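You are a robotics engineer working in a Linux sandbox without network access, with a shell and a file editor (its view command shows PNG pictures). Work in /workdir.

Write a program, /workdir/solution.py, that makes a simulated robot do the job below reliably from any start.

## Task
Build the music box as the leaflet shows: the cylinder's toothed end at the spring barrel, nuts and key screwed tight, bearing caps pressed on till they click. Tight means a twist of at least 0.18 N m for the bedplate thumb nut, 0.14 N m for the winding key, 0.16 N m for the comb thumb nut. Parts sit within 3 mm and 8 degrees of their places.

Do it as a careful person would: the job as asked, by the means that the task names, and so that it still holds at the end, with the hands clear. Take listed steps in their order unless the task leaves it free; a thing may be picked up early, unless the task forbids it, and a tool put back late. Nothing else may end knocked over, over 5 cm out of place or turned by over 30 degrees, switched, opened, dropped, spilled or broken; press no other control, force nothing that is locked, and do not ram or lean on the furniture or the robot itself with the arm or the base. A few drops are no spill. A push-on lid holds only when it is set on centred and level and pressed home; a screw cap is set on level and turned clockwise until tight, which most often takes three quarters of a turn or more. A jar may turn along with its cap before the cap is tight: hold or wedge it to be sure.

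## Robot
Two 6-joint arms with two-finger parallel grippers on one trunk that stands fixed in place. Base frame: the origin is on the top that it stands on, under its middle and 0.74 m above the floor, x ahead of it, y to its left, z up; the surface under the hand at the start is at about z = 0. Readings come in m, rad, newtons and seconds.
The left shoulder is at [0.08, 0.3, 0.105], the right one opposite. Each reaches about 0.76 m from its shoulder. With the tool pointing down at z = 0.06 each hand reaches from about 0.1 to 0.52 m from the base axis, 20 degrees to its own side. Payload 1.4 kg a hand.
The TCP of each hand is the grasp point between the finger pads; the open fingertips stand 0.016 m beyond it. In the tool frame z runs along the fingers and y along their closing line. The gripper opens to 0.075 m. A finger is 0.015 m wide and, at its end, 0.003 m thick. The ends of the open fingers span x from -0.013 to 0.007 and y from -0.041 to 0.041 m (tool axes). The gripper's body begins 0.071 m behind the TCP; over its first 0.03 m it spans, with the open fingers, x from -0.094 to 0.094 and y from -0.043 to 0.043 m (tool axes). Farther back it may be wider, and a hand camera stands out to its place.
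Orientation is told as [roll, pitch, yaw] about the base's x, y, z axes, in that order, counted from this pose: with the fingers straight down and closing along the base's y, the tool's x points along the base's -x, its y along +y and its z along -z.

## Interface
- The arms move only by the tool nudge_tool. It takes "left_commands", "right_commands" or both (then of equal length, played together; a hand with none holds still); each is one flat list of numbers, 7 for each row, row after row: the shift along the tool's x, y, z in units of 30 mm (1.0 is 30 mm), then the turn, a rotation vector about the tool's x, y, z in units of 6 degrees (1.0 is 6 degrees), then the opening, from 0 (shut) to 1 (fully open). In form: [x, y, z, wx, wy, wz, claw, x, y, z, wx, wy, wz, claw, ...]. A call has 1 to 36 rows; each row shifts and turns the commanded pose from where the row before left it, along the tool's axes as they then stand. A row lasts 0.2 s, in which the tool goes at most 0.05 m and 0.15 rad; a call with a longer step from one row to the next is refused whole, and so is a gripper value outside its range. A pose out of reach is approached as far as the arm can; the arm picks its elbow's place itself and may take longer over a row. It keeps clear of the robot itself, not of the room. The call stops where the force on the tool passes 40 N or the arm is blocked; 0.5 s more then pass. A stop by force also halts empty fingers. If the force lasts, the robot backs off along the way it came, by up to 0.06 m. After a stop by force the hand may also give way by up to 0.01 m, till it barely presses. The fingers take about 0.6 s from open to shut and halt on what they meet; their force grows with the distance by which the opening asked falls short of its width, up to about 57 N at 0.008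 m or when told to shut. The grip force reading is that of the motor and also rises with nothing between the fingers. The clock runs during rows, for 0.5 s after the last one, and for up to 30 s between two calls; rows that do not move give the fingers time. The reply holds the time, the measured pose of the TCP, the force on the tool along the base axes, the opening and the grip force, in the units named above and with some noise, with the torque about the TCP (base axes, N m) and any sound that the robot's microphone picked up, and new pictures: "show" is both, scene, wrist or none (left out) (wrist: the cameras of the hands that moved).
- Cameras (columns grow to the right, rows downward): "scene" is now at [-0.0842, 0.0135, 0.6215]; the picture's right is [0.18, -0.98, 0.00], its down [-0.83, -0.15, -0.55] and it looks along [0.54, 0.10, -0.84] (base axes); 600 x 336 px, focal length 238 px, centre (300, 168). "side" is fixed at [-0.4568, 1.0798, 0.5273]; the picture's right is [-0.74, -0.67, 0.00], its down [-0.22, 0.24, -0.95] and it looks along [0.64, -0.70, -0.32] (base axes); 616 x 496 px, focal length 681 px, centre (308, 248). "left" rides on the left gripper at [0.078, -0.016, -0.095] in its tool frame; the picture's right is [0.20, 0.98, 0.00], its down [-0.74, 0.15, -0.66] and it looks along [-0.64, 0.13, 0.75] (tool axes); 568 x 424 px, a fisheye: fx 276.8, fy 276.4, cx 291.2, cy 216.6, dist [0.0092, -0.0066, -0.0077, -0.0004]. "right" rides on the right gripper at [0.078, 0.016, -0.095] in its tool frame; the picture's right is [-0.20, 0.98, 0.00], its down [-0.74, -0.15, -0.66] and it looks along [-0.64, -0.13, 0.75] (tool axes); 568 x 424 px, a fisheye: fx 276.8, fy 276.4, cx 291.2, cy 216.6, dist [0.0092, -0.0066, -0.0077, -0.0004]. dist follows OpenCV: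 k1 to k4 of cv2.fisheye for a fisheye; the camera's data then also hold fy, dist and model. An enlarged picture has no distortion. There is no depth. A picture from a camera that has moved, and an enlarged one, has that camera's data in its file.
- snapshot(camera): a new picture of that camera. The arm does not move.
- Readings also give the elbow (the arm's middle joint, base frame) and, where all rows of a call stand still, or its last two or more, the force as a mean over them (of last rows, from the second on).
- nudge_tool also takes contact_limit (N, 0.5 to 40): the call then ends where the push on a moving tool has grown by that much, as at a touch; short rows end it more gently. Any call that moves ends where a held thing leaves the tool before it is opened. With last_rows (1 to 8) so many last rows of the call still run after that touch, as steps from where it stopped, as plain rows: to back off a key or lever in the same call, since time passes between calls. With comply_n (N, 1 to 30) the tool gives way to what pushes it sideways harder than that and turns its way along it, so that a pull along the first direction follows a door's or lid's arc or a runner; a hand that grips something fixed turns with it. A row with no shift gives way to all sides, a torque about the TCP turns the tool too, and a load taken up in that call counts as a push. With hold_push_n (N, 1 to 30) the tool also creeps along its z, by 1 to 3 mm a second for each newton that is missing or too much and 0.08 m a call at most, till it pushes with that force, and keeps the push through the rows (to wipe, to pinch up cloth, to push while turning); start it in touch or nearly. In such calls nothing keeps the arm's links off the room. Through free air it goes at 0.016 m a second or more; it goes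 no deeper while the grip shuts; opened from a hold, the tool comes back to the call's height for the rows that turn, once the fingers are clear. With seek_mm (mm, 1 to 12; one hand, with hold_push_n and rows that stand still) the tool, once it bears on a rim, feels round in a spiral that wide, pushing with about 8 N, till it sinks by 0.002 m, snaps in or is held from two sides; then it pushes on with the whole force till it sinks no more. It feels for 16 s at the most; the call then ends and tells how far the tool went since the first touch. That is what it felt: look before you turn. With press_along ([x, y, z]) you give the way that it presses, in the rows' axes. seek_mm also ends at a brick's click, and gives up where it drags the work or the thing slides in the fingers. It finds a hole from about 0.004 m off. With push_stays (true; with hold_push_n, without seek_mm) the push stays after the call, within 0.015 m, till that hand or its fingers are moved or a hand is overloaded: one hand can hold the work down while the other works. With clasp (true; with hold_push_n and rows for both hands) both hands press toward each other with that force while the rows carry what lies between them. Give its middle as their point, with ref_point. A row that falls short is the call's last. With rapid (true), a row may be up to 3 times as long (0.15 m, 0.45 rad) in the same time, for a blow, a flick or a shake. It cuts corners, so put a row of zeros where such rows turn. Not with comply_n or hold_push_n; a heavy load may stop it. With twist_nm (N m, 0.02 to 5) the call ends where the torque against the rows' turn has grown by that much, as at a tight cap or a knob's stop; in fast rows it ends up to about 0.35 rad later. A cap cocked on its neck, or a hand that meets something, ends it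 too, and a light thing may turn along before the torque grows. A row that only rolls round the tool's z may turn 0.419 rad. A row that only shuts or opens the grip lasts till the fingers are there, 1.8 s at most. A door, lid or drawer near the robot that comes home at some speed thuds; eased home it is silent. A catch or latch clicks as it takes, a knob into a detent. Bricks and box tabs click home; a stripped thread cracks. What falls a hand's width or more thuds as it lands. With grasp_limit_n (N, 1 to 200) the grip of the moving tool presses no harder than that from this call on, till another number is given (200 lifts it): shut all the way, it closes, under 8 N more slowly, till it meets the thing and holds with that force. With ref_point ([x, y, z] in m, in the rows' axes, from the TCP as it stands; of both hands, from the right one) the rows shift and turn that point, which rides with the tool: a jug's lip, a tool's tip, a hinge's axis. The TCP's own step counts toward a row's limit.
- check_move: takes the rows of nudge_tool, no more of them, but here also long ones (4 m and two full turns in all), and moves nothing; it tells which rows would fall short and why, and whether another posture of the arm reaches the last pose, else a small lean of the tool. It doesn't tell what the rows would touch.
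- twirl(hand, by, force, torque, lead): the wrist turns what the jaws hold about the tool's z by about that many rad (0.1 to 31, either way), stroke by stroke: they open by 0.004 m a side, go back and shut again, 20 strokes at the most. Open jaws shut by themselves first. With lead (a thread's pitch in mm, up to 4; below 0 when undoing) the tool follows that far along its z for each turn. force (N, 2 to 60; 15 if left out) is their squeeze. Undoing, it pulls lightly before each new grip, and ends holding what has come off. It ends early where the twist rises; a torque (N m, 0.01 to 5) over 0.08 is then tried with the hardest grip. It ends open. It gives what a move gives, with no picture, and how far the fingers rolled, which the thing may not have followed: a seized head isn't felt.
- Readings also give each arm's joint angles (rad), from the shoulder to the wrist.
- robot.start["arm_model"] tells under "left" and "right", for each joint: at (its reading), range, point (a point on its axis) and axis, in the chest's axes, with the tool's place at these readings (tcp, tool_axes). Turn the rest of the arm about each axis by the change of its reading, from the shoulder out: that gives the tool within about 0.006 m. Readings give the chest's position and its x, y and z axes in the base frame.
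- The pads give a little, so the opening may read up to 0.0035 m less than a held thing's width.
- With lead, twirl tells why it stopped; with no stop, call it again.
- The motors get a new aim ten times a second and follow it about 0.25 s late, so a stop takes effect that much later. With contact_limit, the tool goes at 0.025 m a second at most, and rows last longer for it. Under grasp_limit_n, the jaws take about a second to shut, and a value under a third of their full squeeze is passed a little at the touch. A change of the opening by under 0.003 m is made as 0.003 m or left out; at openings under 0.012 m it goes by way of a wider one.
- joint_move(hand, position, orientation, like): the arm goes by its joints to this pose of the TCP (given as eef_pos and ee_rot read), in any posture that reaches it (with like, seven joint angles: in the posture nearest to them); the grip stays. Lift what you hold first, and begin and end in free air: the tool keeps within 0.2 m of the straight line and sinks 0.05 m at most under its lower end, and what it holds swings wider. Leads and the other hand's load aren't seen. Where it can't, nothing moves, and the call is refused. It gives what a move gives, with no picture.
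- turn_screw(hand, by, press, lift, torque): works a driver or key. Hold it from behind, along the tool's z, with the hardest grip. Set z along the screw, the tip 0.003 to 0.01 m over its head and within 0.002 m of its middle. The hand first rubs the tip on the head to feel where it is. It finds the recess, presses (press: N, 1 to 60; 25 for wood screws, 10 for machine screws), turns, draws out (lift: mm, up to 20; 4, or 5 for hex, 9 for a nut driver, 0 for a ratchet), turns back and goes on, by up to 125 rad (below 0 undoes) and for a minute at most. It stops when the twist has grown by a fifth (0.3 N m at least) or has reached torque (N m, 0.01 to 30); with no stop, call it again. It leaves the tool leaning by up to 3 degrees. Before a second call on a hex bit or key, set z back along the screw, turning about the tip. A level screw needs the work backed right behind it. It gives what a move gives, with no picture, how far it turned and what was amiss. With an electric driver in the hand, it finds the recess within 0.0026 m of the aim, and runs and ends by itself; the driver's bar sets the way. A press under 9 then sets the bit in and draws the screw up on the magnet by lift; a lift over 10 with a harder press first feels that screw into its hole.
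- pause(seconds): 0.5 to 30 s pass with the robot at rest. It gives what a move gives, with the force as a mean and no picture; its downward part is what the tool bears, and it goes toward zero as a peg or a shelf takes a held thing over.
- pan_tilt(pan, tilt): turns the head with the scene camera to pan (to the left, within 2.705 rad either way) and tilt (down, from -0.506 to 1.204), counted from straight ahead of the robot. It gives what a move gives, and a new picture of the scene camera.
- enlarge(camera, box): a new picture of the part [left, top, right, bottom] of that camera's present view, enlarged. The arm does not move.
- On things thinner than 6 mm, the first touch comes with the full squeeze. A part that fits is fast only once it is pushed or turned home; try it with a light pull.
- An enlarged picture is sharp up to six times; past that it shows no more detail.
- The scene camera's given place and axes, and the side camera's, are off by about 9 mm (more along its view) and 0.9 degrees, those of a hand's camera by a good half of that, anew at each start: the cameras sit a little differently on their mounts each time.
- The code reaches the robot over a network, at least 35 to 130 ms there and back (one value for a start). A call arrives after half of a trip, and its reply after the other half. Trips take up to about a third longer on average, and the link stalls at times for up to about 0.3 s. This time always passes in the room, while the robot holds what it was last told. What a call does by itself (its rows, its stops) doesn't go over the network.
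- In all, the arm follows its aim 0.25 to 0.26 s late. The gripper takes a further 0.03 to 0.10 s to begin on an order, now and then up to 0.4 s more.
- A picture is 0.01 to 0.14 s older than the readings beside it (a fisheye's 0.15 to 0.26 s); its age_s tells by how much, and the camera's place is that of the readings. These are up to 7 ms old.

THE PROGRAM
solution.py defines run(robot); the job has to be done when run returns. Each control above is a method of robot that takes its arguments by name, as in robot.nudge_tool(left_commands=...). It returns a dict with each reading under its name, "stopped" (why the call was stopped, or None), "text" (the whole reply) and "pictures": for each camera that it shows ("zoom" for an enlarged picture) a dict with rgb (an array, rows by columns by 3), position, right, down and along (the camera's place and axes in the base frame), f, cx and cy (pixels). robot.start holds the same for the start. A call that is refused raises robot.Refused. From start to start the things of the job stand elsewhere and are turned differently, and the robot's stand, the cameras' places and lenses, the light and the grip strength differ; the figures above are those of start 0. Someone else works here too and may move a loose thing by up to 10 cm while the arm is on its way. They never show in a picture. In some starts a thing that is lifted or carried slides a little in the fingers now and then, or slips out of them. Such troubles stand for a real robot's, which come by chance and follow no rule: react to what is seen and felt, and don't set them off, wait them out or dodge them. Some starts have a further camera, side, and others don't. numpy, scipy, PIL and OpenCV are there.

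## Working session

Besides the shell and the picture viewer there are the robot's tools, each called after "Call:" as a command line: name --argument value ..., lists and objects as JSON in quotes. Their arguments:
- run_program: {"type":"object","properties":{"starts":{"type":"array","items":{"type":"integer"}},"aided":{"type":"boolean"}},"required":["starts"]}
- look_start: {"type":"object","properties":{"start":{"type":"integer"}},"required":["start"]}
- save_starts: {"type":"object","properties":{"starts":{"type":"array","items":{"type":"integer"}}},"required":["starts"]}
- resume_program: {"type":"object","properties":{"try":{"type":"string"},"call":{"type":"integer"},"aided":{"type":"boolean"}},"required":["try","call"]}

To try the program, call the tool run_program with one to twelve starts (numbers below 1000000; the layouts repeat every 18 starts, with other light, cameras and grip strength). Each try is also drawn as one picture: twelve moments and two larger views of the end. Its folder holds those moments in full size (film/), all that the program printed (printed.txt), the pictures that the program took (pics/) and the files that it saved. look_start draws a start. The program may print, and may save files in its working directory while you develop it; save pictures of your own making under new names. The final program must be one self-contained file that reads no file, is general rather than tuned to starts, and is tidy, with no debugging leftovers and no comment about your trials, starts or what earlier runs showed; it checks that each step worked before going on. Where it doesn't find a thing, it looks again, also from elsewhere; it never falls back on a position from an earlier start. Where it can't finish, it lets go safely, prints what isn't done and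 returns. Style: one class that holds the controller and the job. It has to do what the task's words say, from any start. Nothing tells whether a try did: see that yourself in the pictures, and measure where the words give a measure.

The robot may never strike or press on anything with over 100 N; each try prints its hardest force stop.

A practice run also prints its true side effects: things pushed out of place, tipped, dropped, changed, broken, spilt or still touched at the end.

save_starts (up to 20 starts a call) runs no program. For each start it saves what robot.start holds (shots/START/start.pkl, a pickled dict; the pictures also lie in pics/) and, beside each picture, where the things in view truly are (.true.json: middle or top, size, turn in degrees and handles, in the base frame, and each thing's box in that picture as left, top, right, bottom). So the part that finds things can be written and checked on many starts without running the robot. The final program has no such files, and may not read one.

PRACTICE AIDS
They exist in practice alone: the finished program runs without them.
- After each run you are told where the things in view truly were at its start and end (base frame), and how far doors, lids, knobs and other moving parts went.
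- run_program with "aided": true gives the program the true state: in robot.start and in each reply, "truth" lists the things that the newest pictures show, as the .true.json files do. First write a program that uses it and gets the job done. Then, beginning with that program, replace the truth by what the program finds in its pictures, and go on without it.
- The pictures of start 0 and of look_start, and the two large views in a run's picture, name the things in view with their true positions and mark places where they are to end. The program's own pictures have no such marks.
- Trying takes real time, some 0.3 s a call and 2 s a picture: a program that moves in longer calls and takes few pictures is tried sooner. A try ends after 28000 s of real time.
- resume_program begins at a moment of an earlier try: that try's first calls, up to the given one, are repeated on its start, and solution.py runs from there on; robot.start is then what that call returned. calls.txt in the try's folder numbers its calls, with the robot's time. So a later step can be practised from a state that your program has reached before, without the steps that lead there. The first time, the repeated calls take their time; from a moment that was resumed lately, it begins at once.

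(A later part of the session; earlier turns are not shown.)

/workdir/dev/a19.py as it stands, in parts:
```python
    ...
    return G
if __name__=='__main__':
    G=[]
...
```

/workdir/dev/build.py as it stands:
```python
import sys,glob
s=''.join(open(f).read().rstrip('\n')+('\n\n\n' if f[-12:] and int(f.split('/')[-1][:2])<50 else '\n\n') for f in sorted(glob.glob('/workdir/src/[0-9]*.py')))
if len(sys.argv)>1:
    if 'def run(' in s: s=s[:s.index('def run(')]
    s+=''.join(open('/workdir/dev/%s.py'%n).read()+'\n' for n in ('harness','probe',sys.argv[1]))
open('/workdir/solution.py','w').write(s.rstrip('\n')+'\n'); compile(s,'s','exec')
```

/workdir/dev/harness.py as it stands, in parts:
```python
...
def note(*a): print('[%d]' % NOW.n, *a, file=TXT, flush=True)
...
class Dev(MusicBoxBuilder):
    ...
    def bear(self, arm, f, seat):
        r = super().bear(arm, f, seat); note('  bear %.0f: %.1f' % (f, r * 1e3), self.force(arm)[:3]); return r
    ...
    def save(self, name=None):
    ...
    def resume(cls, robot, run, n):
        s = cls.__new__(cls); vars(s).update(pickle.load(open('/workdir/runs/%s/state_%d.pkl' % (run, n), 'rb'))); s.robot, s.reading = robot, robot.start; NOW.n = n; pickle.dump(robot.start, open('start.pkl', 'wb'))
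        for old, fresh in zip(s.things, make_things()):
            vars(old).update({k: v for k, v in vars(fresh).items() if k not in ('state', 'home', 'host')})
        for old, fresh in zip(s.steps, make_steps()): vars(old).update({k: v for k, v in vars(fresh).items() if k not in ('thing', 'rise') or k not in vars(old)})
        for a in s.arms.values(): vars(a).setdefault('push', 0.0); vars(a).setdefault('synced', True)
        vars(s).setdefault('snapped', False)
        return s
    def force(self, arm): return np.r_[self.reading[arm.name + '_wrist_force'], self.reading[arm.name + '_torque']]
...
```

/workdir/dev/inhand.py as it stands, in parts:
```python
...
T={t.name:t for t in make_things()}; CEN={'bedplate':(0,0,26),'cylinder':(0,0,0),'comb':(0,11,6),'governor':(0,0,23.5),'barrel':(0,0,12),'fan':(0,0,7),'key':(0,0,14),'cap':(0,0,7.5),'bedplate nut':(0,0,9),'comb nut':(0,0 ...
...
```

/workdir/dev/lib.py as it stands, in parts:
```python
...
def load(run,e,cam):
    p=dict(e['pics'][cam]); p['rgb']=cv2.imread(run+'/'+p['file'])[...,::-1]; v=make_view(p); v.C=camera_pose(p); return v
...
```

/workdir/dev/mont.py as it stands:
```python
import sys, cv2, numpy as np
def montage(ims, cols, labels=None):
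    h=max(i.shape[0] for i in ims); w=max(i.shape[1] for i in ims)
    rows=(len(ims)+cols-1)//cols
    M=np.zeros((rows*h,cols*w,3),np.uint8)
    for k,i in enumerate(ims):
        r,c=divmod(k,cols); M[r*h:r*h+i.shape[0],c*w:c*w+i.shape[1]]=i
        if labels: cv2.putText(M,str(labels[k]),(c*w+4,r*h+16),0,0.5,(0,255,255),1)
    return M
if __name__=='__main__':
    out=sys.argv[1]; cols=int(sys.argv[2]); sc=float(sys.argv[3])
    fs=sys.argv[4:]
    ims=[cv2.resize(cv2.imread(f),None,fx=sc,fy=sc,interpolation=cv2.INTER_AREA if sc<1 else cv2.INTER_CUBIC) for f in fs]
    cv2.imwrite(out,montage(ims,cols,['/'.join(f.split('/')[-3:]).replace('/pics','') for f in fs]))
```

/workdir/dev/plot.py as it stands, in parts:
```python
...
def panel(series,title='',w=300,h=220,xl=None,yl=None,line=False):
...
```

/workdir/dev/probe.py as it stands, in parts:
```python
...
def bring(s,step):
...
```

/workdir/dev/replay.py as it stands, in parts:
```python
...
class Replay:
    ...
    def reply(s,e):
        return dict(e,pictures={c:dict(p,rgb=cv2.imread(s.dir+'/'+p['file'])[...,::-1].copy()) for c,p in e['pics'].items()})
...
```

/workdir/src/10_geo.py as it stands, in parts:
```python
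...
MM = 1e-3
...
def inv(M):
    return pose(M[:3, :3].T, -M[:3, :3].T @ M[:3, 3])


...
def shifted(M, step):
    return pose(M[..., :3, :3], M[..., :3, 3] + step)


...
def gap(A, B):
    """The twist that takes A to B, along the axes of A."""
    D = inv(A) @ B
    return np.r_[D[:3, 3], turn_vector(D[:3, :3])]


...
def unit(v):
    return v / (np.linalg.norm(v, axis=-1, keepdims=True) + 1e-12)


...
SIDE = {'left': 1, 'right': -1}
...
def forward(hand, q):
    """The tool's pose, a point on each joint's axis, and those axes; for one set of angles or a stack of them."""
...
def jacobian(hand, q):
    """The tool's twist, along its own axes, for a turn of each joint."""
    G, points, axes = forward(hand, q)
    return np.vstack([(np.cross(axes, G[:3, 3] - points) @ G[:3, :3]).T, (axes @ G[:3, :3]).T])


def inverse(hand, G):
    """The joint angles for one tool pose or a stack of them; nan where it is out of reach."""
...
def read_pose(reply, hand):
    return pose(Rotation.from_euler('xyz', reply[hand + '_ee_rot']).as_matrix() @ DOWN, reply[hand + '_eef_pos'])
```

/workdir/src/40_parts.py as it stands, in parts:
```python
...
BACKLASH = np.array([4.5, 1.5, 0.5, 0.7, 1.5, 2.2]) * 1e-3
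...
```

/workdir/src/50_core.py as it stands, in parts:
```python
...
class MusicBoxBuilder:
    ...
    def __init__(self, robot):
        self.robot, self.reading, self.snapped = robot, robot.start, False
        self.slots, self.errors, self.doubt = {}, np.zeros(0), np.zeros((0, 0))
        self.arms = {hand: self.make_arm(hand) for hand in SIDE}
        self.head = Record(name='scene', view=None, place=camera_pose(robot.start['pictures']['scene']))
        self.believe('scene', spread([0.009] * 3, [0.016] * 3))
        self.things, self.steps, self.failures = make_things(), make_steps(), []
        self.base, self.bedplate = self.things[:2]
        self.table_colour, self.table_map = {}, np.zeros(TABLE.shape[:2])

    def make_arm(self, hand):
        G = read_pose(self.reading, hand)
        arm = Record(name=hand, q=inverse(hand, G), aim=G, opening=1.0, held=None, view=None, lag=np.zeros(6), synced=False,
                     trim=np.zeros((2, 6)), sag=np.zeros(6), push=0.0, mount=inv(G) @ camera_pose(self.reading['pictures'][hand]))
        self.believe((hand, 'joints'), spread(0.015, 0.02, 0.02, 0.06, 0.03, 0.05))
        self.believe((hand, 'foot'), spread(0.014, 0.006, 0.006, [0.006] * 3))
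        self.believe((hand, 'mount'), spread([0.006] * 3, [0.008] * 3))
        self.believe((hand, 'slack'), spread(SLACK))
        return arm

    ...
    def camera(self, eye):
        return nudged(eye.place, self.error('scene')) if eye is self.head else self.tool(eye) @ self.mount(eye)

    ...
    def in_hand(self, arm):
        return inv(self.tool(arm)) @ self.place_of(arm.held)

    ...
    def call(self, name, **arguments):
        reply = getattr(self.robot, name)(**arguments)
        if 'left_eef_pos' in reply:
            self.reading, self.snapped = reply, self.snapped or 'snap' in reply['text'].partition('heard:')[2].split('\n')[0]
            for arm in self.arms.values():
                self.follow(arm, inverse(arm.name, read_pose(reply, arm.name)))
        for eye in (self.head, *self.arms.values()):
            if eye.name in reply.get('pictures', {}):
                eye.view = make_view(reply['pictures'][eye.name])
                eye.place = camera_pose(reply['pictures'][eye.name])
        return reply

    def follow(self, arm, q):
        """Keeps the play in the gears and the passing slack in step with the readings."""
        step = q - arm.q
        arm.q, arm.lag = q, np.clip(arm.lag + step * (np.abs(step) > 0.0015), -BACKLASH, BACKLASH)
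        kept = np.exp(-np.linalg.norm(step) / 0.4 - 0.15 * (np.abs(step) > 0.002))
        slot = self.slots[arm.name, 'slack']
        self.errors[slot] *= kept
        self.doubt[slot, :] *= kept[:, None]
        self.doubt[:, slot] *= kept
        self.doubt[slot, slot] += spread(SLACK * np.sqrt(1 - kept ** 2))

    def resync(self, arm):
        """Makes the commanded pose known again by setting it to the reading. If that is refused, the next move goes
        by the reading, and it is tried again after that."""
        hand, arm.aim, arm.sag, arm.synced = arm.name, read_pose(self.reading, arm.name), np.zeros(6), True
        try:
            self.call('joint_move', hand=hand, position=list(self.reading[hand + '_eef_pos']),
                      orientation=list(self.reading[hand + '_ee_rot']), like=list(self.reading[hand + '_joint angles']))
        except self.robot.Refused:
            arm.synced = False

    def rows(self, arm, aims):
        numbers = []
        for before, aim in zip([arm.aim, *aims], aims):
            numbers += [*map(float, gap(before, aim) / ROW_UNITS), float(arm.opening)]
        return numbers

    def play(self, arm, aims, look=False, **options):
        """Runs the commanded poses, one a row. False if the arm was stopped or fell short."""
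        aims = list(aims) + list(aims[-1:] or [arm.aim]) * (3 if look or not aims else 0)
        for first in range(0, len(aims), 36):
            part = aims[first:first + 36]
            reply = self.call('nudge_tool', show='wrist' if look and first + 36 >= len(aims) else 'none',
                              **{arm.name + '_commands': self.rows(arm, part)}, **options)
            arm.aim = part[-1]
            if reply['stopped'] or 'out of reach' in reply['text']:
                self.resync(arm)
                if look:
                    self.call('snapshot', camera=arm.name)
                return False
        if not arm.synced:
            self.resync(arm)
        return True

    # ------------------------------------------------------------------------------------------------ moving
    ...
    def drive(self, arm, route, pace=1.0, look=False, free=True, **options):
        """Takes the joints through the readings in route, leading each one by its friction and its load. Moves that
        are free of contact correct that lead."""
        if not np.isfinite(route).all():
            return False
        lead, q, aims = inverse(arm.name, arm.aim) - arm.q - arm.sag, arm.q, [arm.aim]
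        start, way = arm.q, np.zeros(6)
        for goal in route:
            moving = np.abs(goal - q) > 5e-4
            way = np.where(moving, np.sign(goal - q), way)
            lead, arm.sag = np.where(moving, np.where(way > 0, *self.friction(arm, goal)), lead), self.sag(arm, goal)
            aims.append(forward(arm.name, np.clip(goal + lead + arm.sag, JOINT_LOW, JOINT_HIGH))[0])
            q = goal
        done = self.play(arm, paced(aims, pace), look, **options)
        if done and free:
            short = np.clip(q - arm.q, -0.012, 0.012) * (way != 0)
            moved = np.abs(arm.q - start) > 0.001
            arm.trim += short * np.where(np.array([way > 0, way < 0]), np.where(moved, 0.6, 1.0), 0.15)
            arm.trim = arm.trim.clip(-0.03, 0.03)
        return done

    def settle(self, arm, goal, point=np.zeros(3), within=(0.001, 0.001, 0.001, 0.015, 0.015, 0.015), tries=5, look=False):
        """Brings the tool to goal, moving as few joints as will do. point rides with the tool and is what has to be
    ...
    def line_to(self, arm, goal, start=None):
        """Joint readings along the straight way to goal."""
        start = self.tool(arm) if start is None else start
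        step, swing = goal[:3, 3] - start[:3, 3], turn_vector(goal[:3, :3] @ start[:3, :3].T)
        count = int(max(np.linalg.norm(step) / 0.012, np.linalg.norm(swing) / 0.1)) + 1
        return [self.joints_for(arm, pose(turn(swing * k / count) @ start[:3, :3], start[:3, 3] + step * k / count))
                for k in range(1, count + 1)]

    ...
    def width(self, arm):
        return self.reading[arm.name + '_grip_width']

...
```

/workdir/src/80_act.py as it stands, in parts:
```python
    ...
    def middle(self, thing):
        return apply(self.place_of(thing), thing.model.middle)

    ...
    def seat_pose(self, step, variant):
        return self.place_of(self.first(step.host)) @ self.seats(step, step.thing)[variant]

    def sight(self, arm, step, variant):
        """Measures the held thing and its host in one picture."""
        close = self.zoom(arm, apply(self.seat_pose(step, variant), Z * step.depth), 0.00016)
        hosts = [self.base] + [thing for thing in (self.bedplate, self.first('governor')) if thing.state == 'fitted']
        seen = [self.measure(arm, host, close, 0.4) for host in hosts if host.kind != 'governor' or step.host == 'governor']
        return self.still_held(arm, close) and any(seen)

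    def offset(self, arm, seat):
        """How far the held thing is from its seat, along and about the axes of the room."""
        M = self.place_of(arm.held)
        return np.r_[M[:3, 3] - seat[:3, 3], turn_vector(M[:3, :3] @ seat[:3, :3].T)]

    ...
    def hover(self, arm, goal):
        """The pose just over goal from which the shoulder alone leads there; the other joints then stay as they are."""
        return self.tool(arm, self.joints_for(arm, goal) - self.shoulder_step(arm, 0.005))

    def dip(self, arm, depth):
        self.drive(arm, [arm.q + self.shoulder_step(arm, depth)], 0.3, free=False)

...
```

```bash
cd /workdir && cat dev/joints.py dev/lib.py && python3 dev/joints.py 028_start13 355 394 right
```

```text
"""joints.py run a b: joint readings/aim per call"""
from lib import *
run=sorted(glob.glob('/workdir/runs/%s*'%sys.argv[1]))[0]; log=pickle.load(open(run+'/log.pkl','rb')); h=sys.argv[4]; pq=None
for e in log:
    if int(sys.argv[2])<=e['n']<=int(sys.argv[3]) and 'left_eef_pos' in e:
        q=inverse(h,read_pose(e,h)); a=inverse(h,e['aim'][h])
        if pq is not None: print('      lead after',((a-pq)*1e3).round(0))
        print(e['n'],'rows',e['rows'],'dq',((q-(q if pq is None else pq))*1e3).round(0),'tcp',(e['tool'][h][:3,3]*1e3).round(1),'F',np.array(e[h+'_wrist_force']), q.round(2) if pq is None else ''); pq=q
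"""dev access to the sources + tools"""
import glob, pickle, sys, os
for _f in sorted(glob.glob('/workdir/src/[0-4]*.py')): exec(compile(open(_f).read(),_f,'exec'))
from mont import montage
np.set_printoptions(precision=2,suppress=True,linewidth=170)
def load(run,e,cam):
    p=dict(e['pics'][cam]); p['rgb']=cv2.imread(run+'/'+p['file'])[...,::-1]; v=make_view(p); v.C=camera_pose(p); return v
def draw(view,items,cover=(),sc=1,im=None,crop=None):
    im=cv2.resize(np.ascontiguousarray(view.rgb[...,::-1]),None,fx=sc,fy=sc,interpolation=cv2.INTER_CUBIC) if im is None else im; allp=[]
    for k,(piece,M) in enumerate(items):
        S=visible_edges(piece,M,view,cover); col=[(0,0,255),(255,255,0),(255,0,255),(0,255,255)][k%4]; allp.append(S.pixels*sc)
        for (u,v),n in zip(S.pixels*sc-0.5,S.across): cv2.line(im,(int(16*(u-n[1]*1.5)),int(16*(v+n[0]*1.5))),(int(16*(u+n[1]*1.5)),int(16*(v-n[0]*1.5))),col,1,cv2.LINE_AA,4)
    if crop and len(allp[0]):
        c=(allp[0].min(0)+allp[0].max(0))/2; im=cv2.getRectSubPix(im,(crop,crop),(float(round(c[0]))+.5*(crop%2==0),float(round(c[1]))+.5*(crop%2==0)))
    return im
def bundle(make,par,free,groups,L=3,iters=3,verbose=True,psig=2.0):
    """groups: Records with M (camera frame), M0, doubt, views, cover, optional arg. make(par,arg)."""
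    par=dict(par); p0=dict(par); nf=len(free)
    for it in range(iters):
        per=[]; cache={}
        for g in groups:
            a=getattr(g,'arg',None)
            if a not in cache: cache[a]=(make(par,a),[make({**par,k:par[k]+0.02},a) for k in free])
            sh,var=cache[a]; Js=[];Jd=[];r=[];w=[]; eye=inv(g.M)[:3,3]; O=[outline_of(v,eye)[0] for v in var]
            for p in g.views:
                S=visible_edges(sh,g.M,p,g.cover)
                if len(S.weight)==0: continue
                d,q=match_edges(p,S,L)
                Jd.append(np.stack([((o[S.index]-S.points)*S.gain).sum(1)/0.02 for o in O],1)); Js.append(np.c_[S.gain,np.cross(S.points,S.gain)]); r.append(d); w.append(q*S.weight)
            per.append([np.vstack(Js),np.clip(np.vstack(Jd),-60,60),np.concatenate(r),np.concatenate(w),np.zeros(6)] if Js else [np.zeros((0,6)),np.zeros((0,nf)),np.zeros(0),np.zeros(0),np.zeros(6)])
        y=np.zeros(nf)
        for c in (L,L*0.5,max(0.6,L*0.25),max(0.6,L*0.15)):
            H=np.eye(nf)/psig**2; b=np.array([p0[k]-par[k] for k in free])/psig**2; keep=[]
            for g,(J,D,r,w,x) in zip(groups,per):
                e=r-J@x-D@y; k=w/(1+(e/c)**2)**2; W0=np.linalg.inv(g.doubt); x0=gap(g.M0,g.M)
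                A=np.linalg.inv(J.T@(J*k[:,None])+W0); B=J.T@(D*k[:,None]); a=J.T@(k*r)-W0@x0
                H+=D.T@(D*k[:,None])-B.T@A@B; b+=D.T@(k*r)-B.T@A@a; keep.append((A,B,a))
            y=np.linalg.solve(H,b)
            for q,(A,B,a) in zip(per,keep): q[4]=A@(a-B@y)
        for g,q in zip(groups,per): g.M=nudged(g.M,q[4]); e=q[2]-q[0]@q[4]-q[1]@y; g.share=((np.abs(e)<1.2)*(q[3]>0)).mean() if len(e) else 0
        for k,v in zip(free,y): par[k]+=v
    e=np.concatenate([(r-J@x-D@y)[w>0] for J,D,r,w,x in per]); sd=np.sqrt(np.diag(np.linalg.inv(H)))
    if verbose: print('mad %.2f'%np.median(np.abs(e)),' '.join('%s=%.2f(%.2f)'%(k,par[k],s) for k,s in zip(free,sd)))
    return par
355 rows 34 dq [0. 0. 0. 0. 0. 0.] tcp [345.3 108.7 116. ] F [6.4 7.  1.6] [0.88 0.64 1.04 1.03 0.35 0.61]
      lead after [ 12. -48.  32. -29.   2.  21.]
357 rows 4 dq [ 2. 25. -1.  3. 40. 44.] tcp [340.6 112.1 104.4] F [-1.7 -0.5  0.2] 
      lead after [ 10.   3.  43. -32.   9.  24.]
358 rows 3 dq [-1. -9. 11. -3.  4. 12.] tcp [340.1 110.8 104.3] F [5.5 7.2 2. ] 
      lead after [ 11. -52.  36. -29.   5.  26.]
359 rows 3 dq [  1.  -5.   1.  -1.  -3. -34.] tcp [338.4 111.2 106.3] F [7.3 6.4 2.8] 
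      lead after [ 10. -50.  35. -28. -21. -11.]
360 rows 2 dq [ -0.  -2.   1.  -0.  -8. -12.] tcp [338.9 110.2 106.6] F [5.7 6.3 1.4] 
      lead after [ 10. -48.  34. -28. -24. -14.]
361 rows 3 dq [ 0. -1.  3. -2. -4. 18.] tcp [339.9 109.9 106.2] F [3.4 4.5 0.7] 
      lead after [ 10. -47.  35. -25. -21.  25.]
362 rows 3 dq [ 0.  2. -3.  3.  0.  4.] tcp [340.  110.  106.9] F [5.5 4.6 0.7] 
      lead after [ 10. -48.  38. -29. -21.  21.]
364 rows 3 dq [  1.   3.   8.  -1.  -2. -19.] tcp [338.8 108.9 103.9] F [-2.7 -3.   0.3] 
      lead after [  9.   9.  30. -27. -18. -14.]
365 rows 4 dq [-2. -4.  4. -2. 10. 38.] tcp [338.9 109.1 103.2] F [5.4 5.6 0.4] 
      lead after [ 11. -50.  26. -25.   5.  23.]
366 rows 2 dq [  0.   1. -30.   2.   3.  -6.] tcp [341.8 114.2 112.2] F [ 1.3  0.7 -2.9] 
      lead after [ 10. -50.  14. -27.   2. -15.]
367 rows 3 dq [-1. -8. 33. -2.  0. 18.] tcp [338.6 108.9 105.6] F [ 6.   4.4 -0.1] 
      lead after [ 11. -48.  32. -25.   2.  24.]
368 rows 2 dq [ 1. -1.  1. -2. -2. -4.] tcp [338.3 109.4 105.8] F [3.9 3.1 0. ] 
      lead after [ 10. -47.  31. -32.   4. -14.]
369 rows 3 dq [-0.  1. -2.  2.  1. -1.] tcp [338.3 109.4 105.6] F [ 2.9  2.7 -0.6] 
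      lead after [ 10. -48.  33. -34.   3. -13.]
371 rows 1 dq [  1.  -2.   3.  -2.  -1. -15.] tcp [337.9 108.8 106.5] F [ 4.6  3.1 -0.2] 
      lead after [  9. -46.  30. -35.   4. -12.]
372 rows 3 dq [ 1.  5. -5. -5. -2.  8.] tcp [338.9 110.8 107.1] F [0.3 0.2 2.1] 
      lead after [  8.   7.  36. -33.   6.  27.]
373 rows 3 dq [ -0.  -2.   6.  -7.  -7. -28.] tcp [339.2 110.7 105.8] F [ 0.2 -1.5  1.5] 
      lead after [  8.   9.  30. -26. -26. -11.]
374 rows 2 dq [ -1.   3.  -5.   4.  -7. -21.] tcp [339.9 110.  105.9] F [-2.1 -2.5 -1. ] 
      lead after [  9.   6.  35. -30. -25. -14.]
375 rows 1 dq [  1.  -1.   2.  -1.  -7. -13.] tcp [339.8 109.9 106. ] F [-0.8 -1.   1.1] 
      lead after [  8.   7.  33. -29. -18. -12.]
376 rows 3 dq [ 0. -1.  2. -2. -2. -4.] tcp [339.5 109.6 105.8] F [-0.9 -1.6  0.9] 
      lead after [  8.   8.  31. -27. -16.  -8.]
378 rows 3 dq [-1.  2. -3.  4.  7. 14.] tcp [340.2 109.3 105. ] F [-2.1 -2.3  0.6] 
      lead after [  8.   5.  34. -30.   8.  25.]
379 rows 1 dq [ 1. -1.  1. -1.  3.  3.] tcp [339.7 109.7 105. ] F [-0.8 -1.   1.3] 
      lead after [  8.   6.  33. -29.  12.  28.]
380 rows 2 dq [-0.  0.  4. -2.  5. -7.] tcp [338.6 109.9 104.3] F [-0.9 -0.5  0.5] 
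      lead after [  8.   6.  29. -27.   7. -13.]
381 rows 3 dq [-2. -1. -3.  2.  6. 19.] tcp [338.5 110.9 105.5] F [ 3.2  3.8 -1.2] 
      lead after [ 10. -51.  32. -29.   1.  25.]
382 rows 3 dq [  2.  -4.   6.  -5. -13. -11.] tcp [339.4 109.9 104. ] F [ 2.8  2.2 -1.8] 
      lead after [  9. -47.  26. -23. -20. -11.]
383 rows 3 dq [-0.  1. -2.  2. -1. -1.] tcp [339.6 109.9 103.9] F [ 3.   2.2 -0.2] 
      lead after [  9. -48.  28. -25. -19. -10.]
385 rows 2 dq [ 0.  1. -2.  0.  4. -4.] tcp [339.7 109.9 104.7] F [ 1.2  1.5 -2.2] 
      lead after [  8. -48.  30. -25.  11.  -7.]
386 rows 1 dq [-0.  1. -3.  3.  2. -5.] tcp [339.2 110.1 104.8] F [ 3.3  3.1 -0.4] 
      lead after [  9. -50.  32. -28.   9. -14.]
387 rows 2 dq [-0. -1.  2. -1.  2.  5.] tcp [339.2 110.3 105.3] F [ 4.8  4.7 -0.2] 
      lead after [  9. -48.  31. -27.   7.  25.]
388 rows 1 dq [ 0.  1. -2.  1. -0.  5.] tcp [339.2 110.3 105.1] F [4.9 5.3 0.6] 
      lead after [  9. -49.  32. -28.   7.  25.]
389 rows 1 dq [ 1. -1.  2. -2. -2.  2.] tcp [339.  110.4 105.5] F [5.1 4.  0.9] 
      lead after [  8. -48.  30. -26.   9.  26.]
390 rows 2 dq [-2. -2.  3. -1. 17. 45.] tcp [338.5 111.6 106. ] F [3.2 5.3 0.1] 
      lead after [ 10. -46.  27. -26.   6.  24.]
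391 rows 1 dq [ 1. -1.  2. -4.  2. 14.] tcp [338.8 112.5 106.2] F [7.  6.8 1.7] 
      lead after [  9. -45.  25. -21.   5.  25.]
392 rows 3 dq [ -0.   3.  -5.   3.  -8. -25.] tcp [338.8 112.5 107.1] F [4.2 4.5 0. ] 
      lead after [  9. -47.  30. -24. -24. -10.]
393 rows 3 dq [  2.   3.  -2.   2. -11. -20.] tcp [339.3 111.4 106. ] F [-2.6 -3.4  0.2] 
      lead after [  7.   8.  32. -26. -21. -10.]
394 rows 2 dq [-0.  6.  6. -6. -1. -4.] tcp [339.4 111.2 102. ] F [-0.8 -0.6  4.9] 
```

```bash
cd /workdir && cat dev/plot.py && ls runs && cat > dev/c1.py <<'E'
from lib import *
from plot import *
def A2q(h,A):
    A=np.array(A); s=1 if h=='right' else -1
    return np.array([s*A[0],A[1],A[3],A[4],s*(1.5708-A[5]),-s*A[6]])
for h in ('left','right'):
    D=[];Q=[]
    for run in sorted(glob.glob('/workdir/runs/0[12]*')):
        if not os.path.exists(run+'/log.pkl'): continue
        for e in pickle.load(open(run+'/log.pkl','rb')):
            if 'left_eef_pos' in e:
                q=A2q(h,e[h+'_joint angles']); D.append(gap(forward(h,q)[0],read_pose(e,h))); Q.append(inverse(h,read_pose(e,h))-q)
    D=np.array(D)*1e3;Q=np.array(Q)*1e3
    print(h,len(D),'pose',np.nanmean(D,0),np.nanstd(D,0),'q',np.nanmean(Q,0),np.nanstd(Q,0))
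# idle scatter
log=pickle.load(open(glob.glob('/workdir/runs/028*')[0]+'/log.pkl','rb'))
L=[e for e in log if 'left_eef_pos' in e][5:]
print('idle joints',np.std([e['left_joint angles'] for e in L],0)*1e3,'pos',np.std([e['left_eef_pos'] for e in L],0)*1e3,'rot',np.std([e['left_ee_rot'] for e in L],0)*1e3)
print(np.array([e['left_joint angles'] for e in L[:8]])*1e3)
E
cd dev && python3 c1.py
```

```text
import numpy as np, cv2
from mont import montage
COL=[(0,0,220),(0,150,0),(220,0,0),(0,160,220),(200,0,200),(150,150,0),(0,0,0),(120,120,120)]
def panel(series,title='',w=300,h=220,xl=None,yl=None,line=False):
    im=np.full((h,w,3),255,np.uint8)
    X=np.concatenate([np.ravel(s[0]) for s in series]); Y=np.concatenate([np.ravel(s[1]) for s in series])
    xl=xl or (np.nanmin(X),np.nanmax(X)+1e-9); yl=yl or (np.nanmin(Y),np.nanmax(Y)+1e-9)
    fx=lambda x:int(30+(x-xl[0])/(xl[1]-xl[0])*(w-38)); fy=lambda y:int(h-16-(y-yl[0])/(yl[1]-yl[0])*(h-32))
    def ticks(l):
        st=10**np.floor(np.log10((l[1]-l[0])/3)); st*=[m for m in (1,2,5,10) if (l[1]-l[0])/(st*m)<=7][0]
        return np.arange(np.ceil(l[0]/st),np.floor(l[1]/st)+1)*st
    for t in ticks(xl): cv2.line(im,(fx(t),16),(fx(t),h-16),(220,)*3 if abs(t)>1e-12 else (150,)*3); cv2.putText(im,'%g'%round(t,6),(fx(t)-8,h-4),0,0.33,(0,0,0))
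    for t in ticks(yl): cv2.line(im,(30,fy(t)),(w-8,fy(t)),(220,)*3 if abs(t)>1e-12 else (150,)*3); cv2.putText(im,'%g'%round(t,6),(1,fy(t)+3),0,0.33,(0,0,0))
    for k,(x,y) in enumerate(series):
        P=[(fx(a),fy(b)) for a,b in zip(x,y) if np.isfinite(a+b)]
        for p in P: cv2.circle(im,p,1,COL[k%8],-1)
        if line and P: cv2.polylines(im,[np.array(P)],False,COL[k%8])
    cv2.putText(im,title,(32,12),0,0.42,(0,0,0)); return im
002_start0
003_start10
004_start0
004_start1
005_start0
005_start1
006_start10
007_start1
007_start10
008_start1
008_start10
009_start0
010_start3
010_start4
010_start5
011_start13
012_start13
013_start13
014_start13
015_start13
016_start13
017_start13
018_start13
019_start13
020_start13
021_start13
022_start13
023_start13
024_start13
025_start13
026_start13
027_start13
028_start13
left 775 pose [-0.01  0.05 -0.03  0.01 -0.03 -0.11] [0.23 0.27 0.22 0.95 1.02 1.08] q [ 0.19 -0.02 -0.12  0.13 -0.1  -0.07] [0.87 0.89 0.96 0.97 0.84 1.02]
right 775 pose [-0.02  0.05 -0.01 -0.18  0.07 -0.22] [0.24 0.23 0.24 0.94 1.04 0.87] q [ 0.09  0.17 -0.23  0.16  0.18  0.12] [0.64 0.97 1.39 1.29 0.89 0.81]
idle joints [0.61 2.26 0.   1.21 1.34 0.94 0.99] pos [0.2  0.07 0.38] rot [0.8  2.7  1.26]
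[[-1223.    75.     0.  1616.  1208.  1595.    -2.]
 [-1223.    75.     0.  1618.  1208.  1595.    -2.]
 [-1223.    75.     0.  1618.  1208.  1595.    -2.]
 [-1223.    75.     0.  1618.  1208.  1595.    -2.]
 [-1223.    75.     0.  1618.  1208.  1595.    -2.]
 [-1223.    75.     0.  1618.  1208.  1595.    -2.]
 [-1223.    75.     0.  1618.  1208.  1595.    -2.]
 [-1223.    73.     0.  1618.  1208.  1595.    -2.]]
```

```bash
cd /workdir && cat > dev/c2.py <<'E'
from lib import *
from plot import *
def A2q(h,A):
    A=np.array(A); s=1 if h=='right' else -1
    return np.array([s*A[0],A[1],A[3],A[4],s*(1.5708-A[5]),-s*A[6]])
log=pickle.load(open(glob.glob('/workdir/runs/028*')[0]+'/log.pkl','rb'))
L=[e for e in log if 'left_eef_pos' in e]
for e in L[:60:2]: print(e['n'],e['clock'],(A2q('left',e['left_joint angles'])*1e3).round(0),np.array(e['left_eef_pos'])*1e3,np.array(e['left_ee_rot'])*1e3, e['left_wrist_force'])
E
cd dev && python3 c2.py
```

```text
347 503.8 [1222.   77. 1616. 1208.   24.   -2.] [160.2 588.3 154.2] [  24. -241. 1220.] [0.8, 2.5, 1.5]
350 505.9 [1222.   77. 1616. 1208.   24.   -2.] [160.1 588.3 154.2] [  24. -241. 1220.] [0.4, 2.3, 1.4]
352 508.1 [1222.   77. 1616. 1208.   24.   -2.] [160.1 588.3 154.2] [  24. -241. 1220.] [0.7, 3.5, 0.6]
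355 518.2 [1223.   75. 1618. 1208.   24.   -2.] [159.9 588.2 154.3] [  24. -242. 1222.] [1.0, 2.1, 1.8]
358 521.0 [1223.   75. 1618. 1208.   24.   -2.] [159.8 588.1 154.3] [  24. -242. 1222.] [0.6, 1.4, 0.5]
360 523.1 [1223.   75. 1618. 1208.   24.   -2.] [159.8 588.1 154.3] [  24. -242. 1222.] [0.5, 2.5, 0.9]
362 525.4 [1223.   73. 1618. 1208.   24.   -2.] [160.  588.2 154.4] [  26. -243. 1222.] [0.6, 1.4, 0.3]
365 528.2 [1223.   73. 1618. 1206.   24.   -2.] [160.  588.2 154.5] [  26. -243. 1222.] [0.8, 1.1, 0.4]
367 530.5 [1223.   73. 1618. 1206.   24.   -2.] [159.9 588.2 154.5] [  26. -243. 1222.] [0.7, 1.5, 1.3]
369 532.6 [1223.   73. 1618. 1206.   24.   -2.] [159.9 588.2 154.5] [  26. -243. 1222.] [1.4, 1.7, 0.3]
372 534.9 [1223.   73. 1618. 1206.   24.   -2.] [159.9 588.1 154.6] [  26. -243. 1222.] [0.7, 2.0, 0.3]
374 537.0 [1223.   73. 1618. 1206.   24.   -2.] [159.9 588.1 154.6] [  26. -243. 1222.] [0.3, 0.7, 0.3]
376 539.0 [1223.   73. 1620. 1206.   26.   -2.] [159.8 588.1 154.6] [  26. -244. 1222.] [-0.2, 2.1, 1.5]
379 541.3 [1223.   73. 1620. 1206.   26.   -2.] [159.8 588.1 154.6] [  26. -244. 1224.] [0.2, 1.9, 0.3]
381 543.5 [1223.   72. 1620. 1206.   26.   -2.] [159.8 588.1 154.7] [  26. -244. 1224.] [1.6, 1.6, 0.3]
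383 545.9 [1223.   72. 1620. 1206.   26.    0.] [159.8 588.1 154.7] [  26. -244. 1224.] [0.3, 1.1, 0.4]
386 547.9 [1223.   72. 1620. 1206.   26.    0.] [159.7 588.1 154.7] [  26. -244. 1224.] [0.5, 2.7, 1.3]
388 549.6 [1223.   72. 1620. 1206.   26.    0.] [159.7 588.1 154.8] [  26. -244. 1224.] [1.0, 0.6, 0.9]
390 551.3 [1223.   72. 1620. 1206.   26.    0.] [159.7 588.1 154.8] [  26. -244. 1224.] [0.7, 1.6, 0.1]
392 553.2 [1223.   72. 1620. 1206.   26.    0.] [159.7 588.1 154.8] [  26. -244. 1224.] [1.0, 1.3, 0.7]
394 555.4 [1223.   72. 1620. 1206.   26.    0.] [159.7 588.1 154.8] [  26. -244. 1224.] [1.0, 1.8, 0.0]
396 573.1 [1223.   70. 1620. 1204.   26.    0.] [159.5 588.2 155. ] [  26. -246. 1224.] [1.4, 1.2, 1.0]
399 576.5 [1223.   70. 1620. 1204.   26.    0.] [159.5 588.2 155. ] [  26. -246. 1224.] [0.0, 0.8, 0.2]
401 579.0 [1223.   70. 1620. 1204.   26.    0.] [159.5 588.2 155.1] [  26. -246. 1224.] [0.7, 2.0, 0.5]
403 581.5 [1223.   70. 1620. 1204.   26.    0.] [159.5 588.2 155.1] [  26. -248. 1224.] [0.0, 1.5, 0.3]
405 599.5 [1223.   68. 1621. 1204.   26.    0.] [159.4 588.2 155.4] [  26. -248. 1225.] [0.0, 1.1, -0.2]
407 602.2 [1225.   68. 1621. 1204.   26.    0.] [159.4 588.3 155.4] [  26. -248. 1225.] [0.1, 1.6, -0.1]
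410 604.8 [1225.   68. 1621. 1204.   26.    0.] [159.4 588.3 155.4] [  27. -250. 1225.] [0.8, 1.6, 0.0]
412 607.1 [1225.   68. 1621. 1204.   26.    0.] [159.4 588.3 155.5] [  27. -250. 1225.] [-0.3, 0.5, 1.2]
414 609.7 [1225.   68. 1621. 1204.   26.    0.] [159.4 588.3 155.5] [  27. -250. 1225.] [0.6, 1.6, 0.2]
```

```bash
cd /workdir && cat > dev/c3.py <<'E'
from lib import *
from plot import *
def A2q(h,A):
    A=np.radians(np.degrees(A).round(1)); s=1 if h=='right' else -1
    return np.array([s*A[0],A[1],A[3],A[4],s*(np.pi/2-A[5]),-s*A[6]])
def fused(e,h):
    q=A2q(h,e[h+'_joint angles']); w=np.repeat([10.,1],3); J=jacobian(h,q)*w[:,None]
    return q+np.linalg.solve(J.T@J+np.eye(6),J.T@(w*gap(forward(h,q)[0],read_pose(e,h))))
def moves(runs):
  out=[]
  for k,run in enumerate(runs):
    log=pickle.load(open(glob.glob('/workdir/runs/%s*/log.pkl'%run)[0],'rb')); 
    for h in ('left','right'):
        pq=None
        for e,nx in zip(log,log[1:]):
            if 'left_eef_pos' not in e: continue
            q=fused(e,h)
            if pq is not None and e['name']=='nudge_tool' and not e['stopped'] and np.abs(nx['aim'][h]-e['aim'][h]).max()>1e-6:
                a=inverse(h,nx['aim'][h]); out.append(Record(run=run,n=e['n'],h=h,q=q,dq=q-pq,lead=a-q,da=a-inverse(h,e['aim'][h]),rows=e['rows'],F=e[h+'_wrist_force'],w=e[h+'_grip_width']))
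            pq=q
  return out
if __name__=='__main__':
    M=moves(['014','015','019','021','024','026','028']); ims=[]
    for h in ('left','right'):
        for j in range(6):
            m=[(i,x) for i,x in enumerate(M) if x.h==h]
            ims.append(panel([([i for i,x in m if s*x.dq[j]>0.006 and s*x.da[j]>0],[x.lead[j]*1e3 for i,x in m if s*x.dq[j]>0.006 and s*x.da[j]>0]) for s in (1,-1)],h+' J%d'%(j+1),w=500,h=200,yl=(-60,60)))
    cv2.imwrite('m1.png',np.vstack([np.hstack([ims[j],ims[6+j]]) for j in range(6)]))
E
cd dev && python3 c3.py
```

```text
(no output)
```

View /workdir/dev/m1.png

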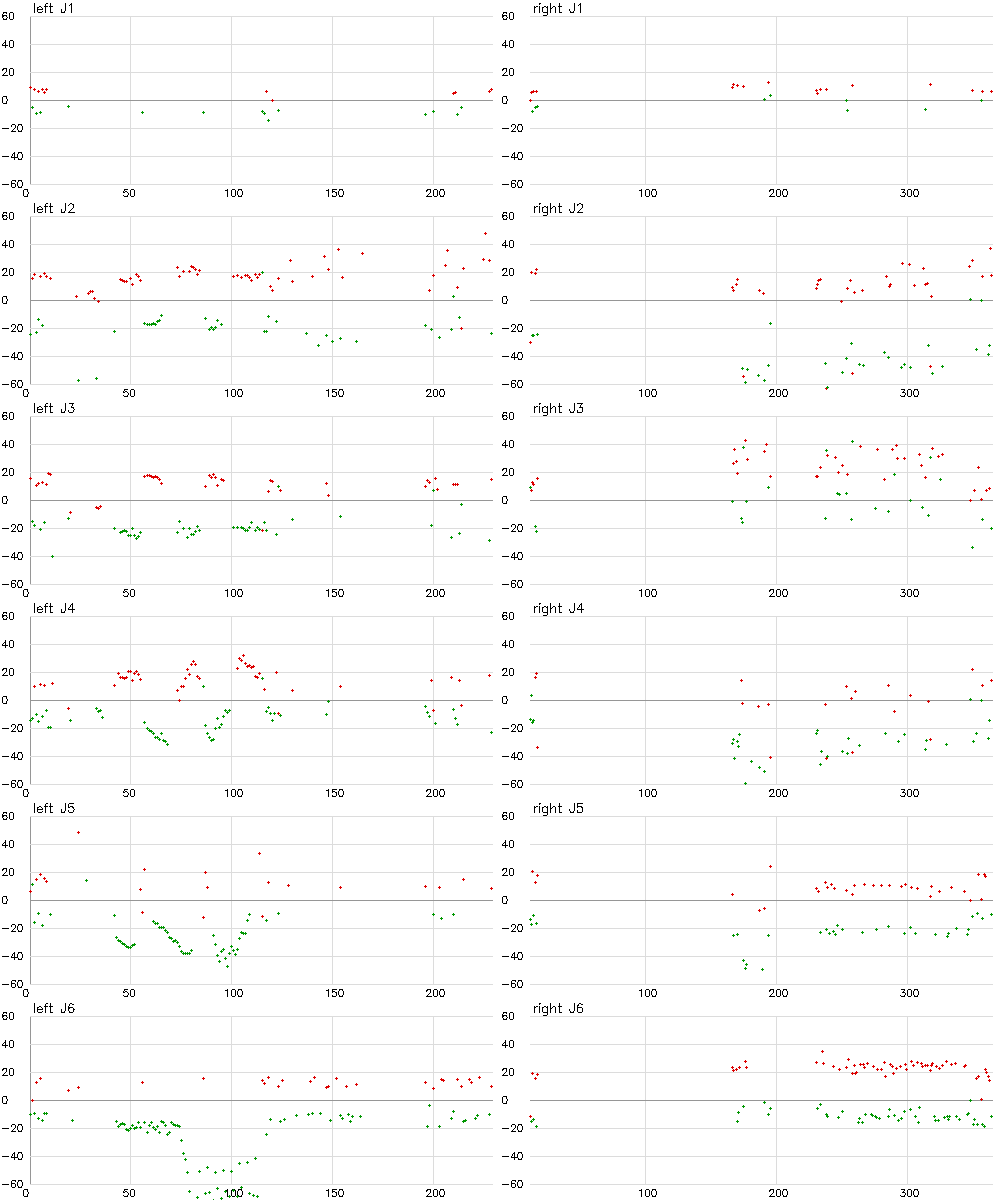

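```bash
cd /workdir && python3 - <<'E'
p='src/10_geo.py'; s=open(p).read()
s=s.rstrip('\n')+'''


def read_joints(reply, hand):
    """The joint angles that best agree with both the joints' and the tool's readings."""
    a, side, weights = reply[hand + '_joint angles'], SIDE[hand], np.repeat([10.0, 1.0], 3)
    q = np.array([-side * a[0], a[1], a[3], a[4], side * (a[5] - np.pi / 2), side * a[6]])
    J = jacobian(hand, q) * weights[:, None]
    return q + np.linalg.solve(J.T @ J + np.eye(6), J.T @ (weights * gap(forward(hand, q)[0], read_pose(reply, hand))))
'''
open(p,'w').write(s)
p='src/50_core.py'; s=open(p).read()
s=s.replace("q=inverse(hand, G), aim=G","q=read_joints(self.reading, hand), aim=G")
s=s.replace("self.follow(arm, inverse(arm.name, read_pose(reply, arm.name)))","self.follow(arm, read_joints(reply, arm.name))")
s=s.replace("np.clip(arm.lag + step * (np.abs(step) > 0.0015), -BACKLASH, BACKLASH)","np.clip(arm.lag + step, -BACKLASH, BACKLASH)")
old=s[s.index("    def resync(self, arm):"):s.index("    def rows(self, arm, aims):")]
new='''    def resync(self, arm):
        """Makes the commanded pose known by setting it to the reading; that of the other arm is then no longer known.
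        If it is refused, the next move goes by the reading."""
        hand, arm.aim, arm.sag, self.synced = arm.name, read_pose(self.reading, arm.name), np.zeros(6), None
        try:
            self.call('joint_move', hand=hand, position=list(self.reading[hand + '_eef_pos']),
                      orientation=list(self.reading[hand + '_ee_rot']), like=list(self.reading[hand + '_joint angles']))
            self.synced = arm
        except self.robot.Refused:
            pass

'''
s=s.replace(old,new)
s=s.replace("""        if not arm.synced:
            self.resync(arm)
        return True
""","        return True\n")
s=s.replace(" synced=False,","")
s=s.replace("self.robot, self.reading, self.snapped = robot, robot.start, False","self.robot, self.reading, self.snapped, self.synced = robot, robot.start, False, None")
s=s.replace("""            return False
        lead, q, aims =""","""            return False
        if self.synced is not arm:
            self.resync(arm)
        lead, q, aims =""")
s=s.replace("""        if done and free:
""","""        if done and free and self.synced is arm:
""")
open(p,'w').write(s)
p='dev/harness.py'; s=open(p).read()
s=s.replace("; vars(a).setdefault('synced', True)","").replace("vars(s).setdefault('snapped', False)","vars(s).setdefault('snapped', False); vars(s).setdefault('synced', None)")
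open(p,'w').write(s)
E
cat > dev/x_e.py <<'E'
def run(robot):
    s = Dev.resume(robot,'024_start13',346)
    try:
        for a in s.arms.values(): a.trim*=0
        step=s.steps[7]; arm,v=bring(s,step); seat=s.seat_pose(step,v)
        tr=lambda:[t['centre'] for t in NOW.truth if 'comb th' in t['name'] and t['centre'][2]>0.03]
        note('sight dir',unit(s.middle(arm.held)-s.camera(arm)[:3,3]))
        for off in ((0,0),(-0.8,-0.2),(0.8,0),(-2,0),(-0.8,1),(-0.8,-1.3),(-0.8,0)):
            for k in range(2):
                inside=s.in_hand(arm); s.settle(arm,s.hover(arm,shifted(s.seat_pose(step,v),Z*(step.depth-0.001)+np.r_[off,0]*MM)@inv(inside)),inside[:3,3],(0.0005,0.0005,0.0012,0.03,0.03,0.1),look=k==0)
                if k==0: assert s.sight(arm,step,v)
            seat=s.seat_pose(step,v)
            assert np.linalg.norm(s.offset(arm,seat)[:2])<0.006
            note('TRY',off,s.offset(arm,seat)*1e3); s.dip(arm,0.008); note('dip',s.offset(arm,seat)*1e3,s.force(arm))
            for f in (3,6):
                s.bear(arm,f,seat); note(s.offset(arm,seat)*1e3)
            s.play(arm,[],look=True); s.sight(arm,step,v); note('seen',s.offset(arm,s.seat_pose(step,v))*1e3,tr())
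            arm.push=0
            s.drive(arm,s.line_to(arm,shifted(seat,Z*(step.depth+0.005))@inv(s.in_hand(arm))),0.3,False,False)
    finally: s.save()
E
python3 dev/build.py x_e
```

```text
(no output)
```

Call:
resume_program --try "024_start13" --call 346 --aided true

```text
start 13: the program ran to its end; ended at 638 s after 122 calls; force stops 0; side effects: mb comb nut1 is still touched; picture: runs/029_start13/film.png
truly, at the start (base frame, m): bedplate middle [0.47, 0.385, 0.026], turned -90.0 degrees; spring barrel middle [0.325, 0.488, 0.012], turned -151.0 degrees; pinned cylinder middle [0.495, -0.203, 0.018], turned -83.0 degrees; steel comb middle [0.388, -0.162, 0.006], turned -110.0 degrees; governor middle [0.208, -0.264, 0.024], turned 76.0 degrees; governor fan middle [0.156, 0.028, 0.007], turned -105.0 degrees; large bell middle [0.313, -0.282, 0.013], turned -112.0 degrees; middle bell middle [0.593, -0.409, 0.013], turned -107.0 degrees; small bell middle [0.228, 0.009, 0.013], turned 158.0 degrees; bedplate thumb nut middle [0.358, 0.271, 0.009], turned 93.0 degrees; bedplate thumb nut middle [0.291, 0.421, 0.009], turned -2.0 degrees; winding key middle [0.269, 0.277, 0.007], turned -102.0 degrees; bearing cap middle [0.216, 0.346, 0.008], turned -38.0 degrees; bearing cap middle [0.171, 0.442, 0.008], turned -92.0 degrees; comb thumb nut middle [0.411, -0.312, 0.009], turned 144.0 degrees; comb thumb nut middle [0.409, -0.422, 0.009], turned 104.0 degrees
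truly, at the end (base frame, m): bedplate middle [0.375, 0.079, 0.055], turned -90.0 degrees; spring barrel middle [0.325, 0.488, 0.012], turned -151.0 degrees; pinned cylinder middle [0.388, 0.08, 0.058], turned -90.0 degrees; steel comb middle [0.349, 0.079, 0.063], turned -90.0 degrees; governor middle [0.208, -0.264, 0.024], turned 76.0 degrees; governor fan middle [0.156, 0.028, 0.007], turned -105.0 degrees; middle bell middle [0.593, -0.409, 0.013], turned -107.0 degrees; small bell middle [0.228, 0.009, 0.013], turned 158.0 degrees; bedplate thumb nut middle [0.358, 0.271, 0.009], turned 93.0 degrees; bedplate thumb nut middle [0.337, 0.18, 0.043], turned -83.0 degrees; winding key middle [0.269, 0.277, 0.007], turned -102.0 degrees; bearing cap middle [0.388, 0.013, 0.076], turned -91.0 degrees; bearing cap middle [0.387, 0.145, 0.076], turned -88.0 degrees; comb thumb nut middle [0.337, 0.115, 0.091], turned -121.0 degrees; comb thumb nut middle [0.409, -0.422, 0.009], turned 104.0 degrees; music box plinth middle [0.394, 0.08, 0.052], turned -90.0 degrees
```

```bash
cd /workdir && cat runs/029*/trace.txt | grep -v "see r" | cut -c1-200
```

```text
[346] plan comb nut#10 0.1s right lean 30 -> [0.34 0.12 0.07];
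[349]   settle 0 calls 0.7 [-0.7  1.6  3.4]
[351]   settle 1 calls 0.7 [0.8 0.3 0.6]
[355] took True 0.0221 [ 0.1  1.7 -3.8]
[355] took True 0.0221 [ 0.1   1.7  -3.8   0.06 -0.11 -0.04]
[363]   settle 5 calls 0.5 [-0.2 -0.  -0.7]
[369]   settle 4 calls 0.8 [-0.7 -0.4 -0.1]
[369] CHECKPOINT lined clock 530.9 real 34
[369] sight dir [ 0.1   0.92 -0.37]
[370]   settle 1 calls 0.8 [-0.6 -0.4 -0.1]
[371]   settle 0 calls 0.9 [-0.7 -0.4  0. ]
[371] TRY (0, 0) [ -0.28  -0.19  16.19   5.59 -15.62 -23.5 ]
[372] dip [ -0.9   -0.57  11.18  -4.37  -7.97 -22.57] [-2.9  -2.8  -0.4   0.03  0.   -0.09]
[373]   bear 3: 5.5 [0.4 0.1 4.2]
[373] [ -0.93  -1.4    5.5  -14.7   -3.31 -20.  ]
[374]   bear 6: 4.9 [-1.7 -1.1  6.2]
[374] [ -0.91  -1.71   4.9  -16.7   -3.44 -18.83]
[376] seen [ -0.03  -1.37   5.41 -15.18  -4.86 -20.87] [[0.338, 0.116, 0.083]]
[383]   settle 6 calls 3.3 [ 0.1  0.4 -3.8]
[389]   settle 5 calls 1.5 [-0.4 -0.3 -1.7]
[389] TRY (-0.8, -0.2) [-1.41 -0.52 14.34 -7.24 -7.9  47.8 ]
[390] dip [ -1.54  -1.31   8.49 -16.96  -4.2   55.86] [-2.   -0.3   1.4  -0.15  0.06 -0.09]
[391]   bear 3: 5.0 [-2.3 -2.2  4.3]
[391] [ -1.55  -1.55   4.99 -22.43  -0.91  58.34]
[392]   bear 6: 4.5 [0.2 1.1 8.7]
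[392] [ -1.75  -1.8    4.54 -23.48  -0.    58.34]
[394] seen [  0.01  -1.57   5.32 -20.06  -3.57  54.57] [[0.338, 0.116, 0.083]]
[397]   settle 2 calls 0.9 [-0.3  0.1  1.1]
[400]   settle 2 calls 0.7 [-0.2 -0.2  0.4]
[400] TRY (0.8, 0) [  0.66   0.06  16.54   6.03 -27.42  67.75]
[401] dip [  0.6   -0.15  12.68   0.04 -23.02  69.26] [-3.2  -2.6   2.4  -0.01 -0.05 -0.07]
[402]   bear 3: 12.2 [-1.2 -0.5  6.1]
[402] [  0.55  -0.24  12.2   -0.81 -22.56  69.79]
[403]   bear 6: 4.4 [-4.3 -3.3  5.8]
[403] [ -0.49  -1.53   4.36 -15.67  -9.65  71.49]
[405] seen [ -0.06  -1.4    4.95 -14.59 -10.05  69.74] [[0.338, 0.116, 0.083]]
[412]   settle 6 calls 7.3 [ 1.5 -0.5 -8.7]
[418]   settle 5 calls 8.5 [  2.2  -1.3 -10.1]
[418] TRY (-2, 0) [  0.03  -1.5    5.96 -15.71  12.07  -5.88]
[419] dip [  0.19  -1.48   5.07 -17.73  11.5   -1.38] [-6.1  -5.9  -4.3  -0.18 -0.34 -0.11]
[420]   bear 3: 4.6 [-8.  -7.9 -1.7]
[420] [ -0.09  -1.66   4.62 -21.94  12.98   6.87]
[421]   bear 6: 4.1 [-6.6 -6.6  1.5]
[421] [ -0.42  -2.08   4.11 -24.13  14.55   7.29]
[423] seen [ -0.13  -1.32   5.21 -20.58  11.83   6.85] [[0.337, 0.116, 0.083]]
[430]   settle 6 calls 11.0 [-3.8  1.6 12.6]
[436]   settle 5 calls 5.7 [-0.4 -0.1  6.7]
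[436] TRY (-0.8, 1) [ -1.28   1.47  23.02  24.51 -17.17  55.75]
[437] dip [-1.27  0.64 14.49  8.88 -5.93 51.65] [-2.1  -2.    1.2   0.    0.03  0.1 ]
[438]   bear 3: 12.7 [-0.4 -1.5  5.3]
[438] [-1.22 -0.02 12.65  3.65 -3.86 48.88]
[439]   bear 6: 12.2 [-1.  -2.4  7.6]
[439] [-1.06 -0.29 12.15  1.86 -4.28 48.23]
[441] seen [-0.96  0.12 12.61  3.66 -3.42 45.47] [[0.337, 0.117, 0.09]]
[446]   settle 4 calls 0.7 [0.6 0.6 0.4]
[449]   settle 2 calls 0.7 [ 0.1  0.4 -0.1]
[449] TRY (-0.8, -1.3) [-0.9  -0.87 16.01 -3.46 14.47 -8.56]
[450] dip [ -0.68  -1.39   8.62 -16.46  22.21 -10.11] [-3.3  -4.   -2.    0.05  0.01  0.09]
[451]   bear 3: 5.0 [-3.4 -4.5  1.1]
[451] [  0.17  -2.33   4.99 -25.91  21.91 -12.86]
[452]   bear 6: 4.4 [-6.8 -6.5  1.8]
[452] [  0.43  -2.93   4.43 -30.64  21.86 -14.16]
[454] seen [ -0.3   -1.57   5.51 -26.22  20.5  -12.79] [[0.337, 0.116, 0.083]]
[458]   settle 3 calls 0.7 [ 0.7  0.1 -1.2]
[462]   settle 3 calls 1.0 [-0.3  0.1  1.1]
[462] TRY (-0.8, 0) [ -1.18   0.4   17.3    8.37 -10.92  47.26]
[463] dip [-1.46  0.34 12.76  2.49 -3.63 44.96] [-0.9  -1.4   2.2  -0.14 -0.03  0.  ]
[464]   bear 3: 12.1 [-1.5 -2.7  5. ]
[464] [-1.54  0.25 12.08  1.23 -2.4  44.68]
[465]   bear 6: 11.3 [-2.9 -4.3  7.2]
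[465] [-1.6   0.16 11.35 -0.06 -1.29 44.67]
[467] seen [-1.56  0.86 12.68  3.77 -2.75 43.28] [[0.336, 0.118, 0.09]]
```

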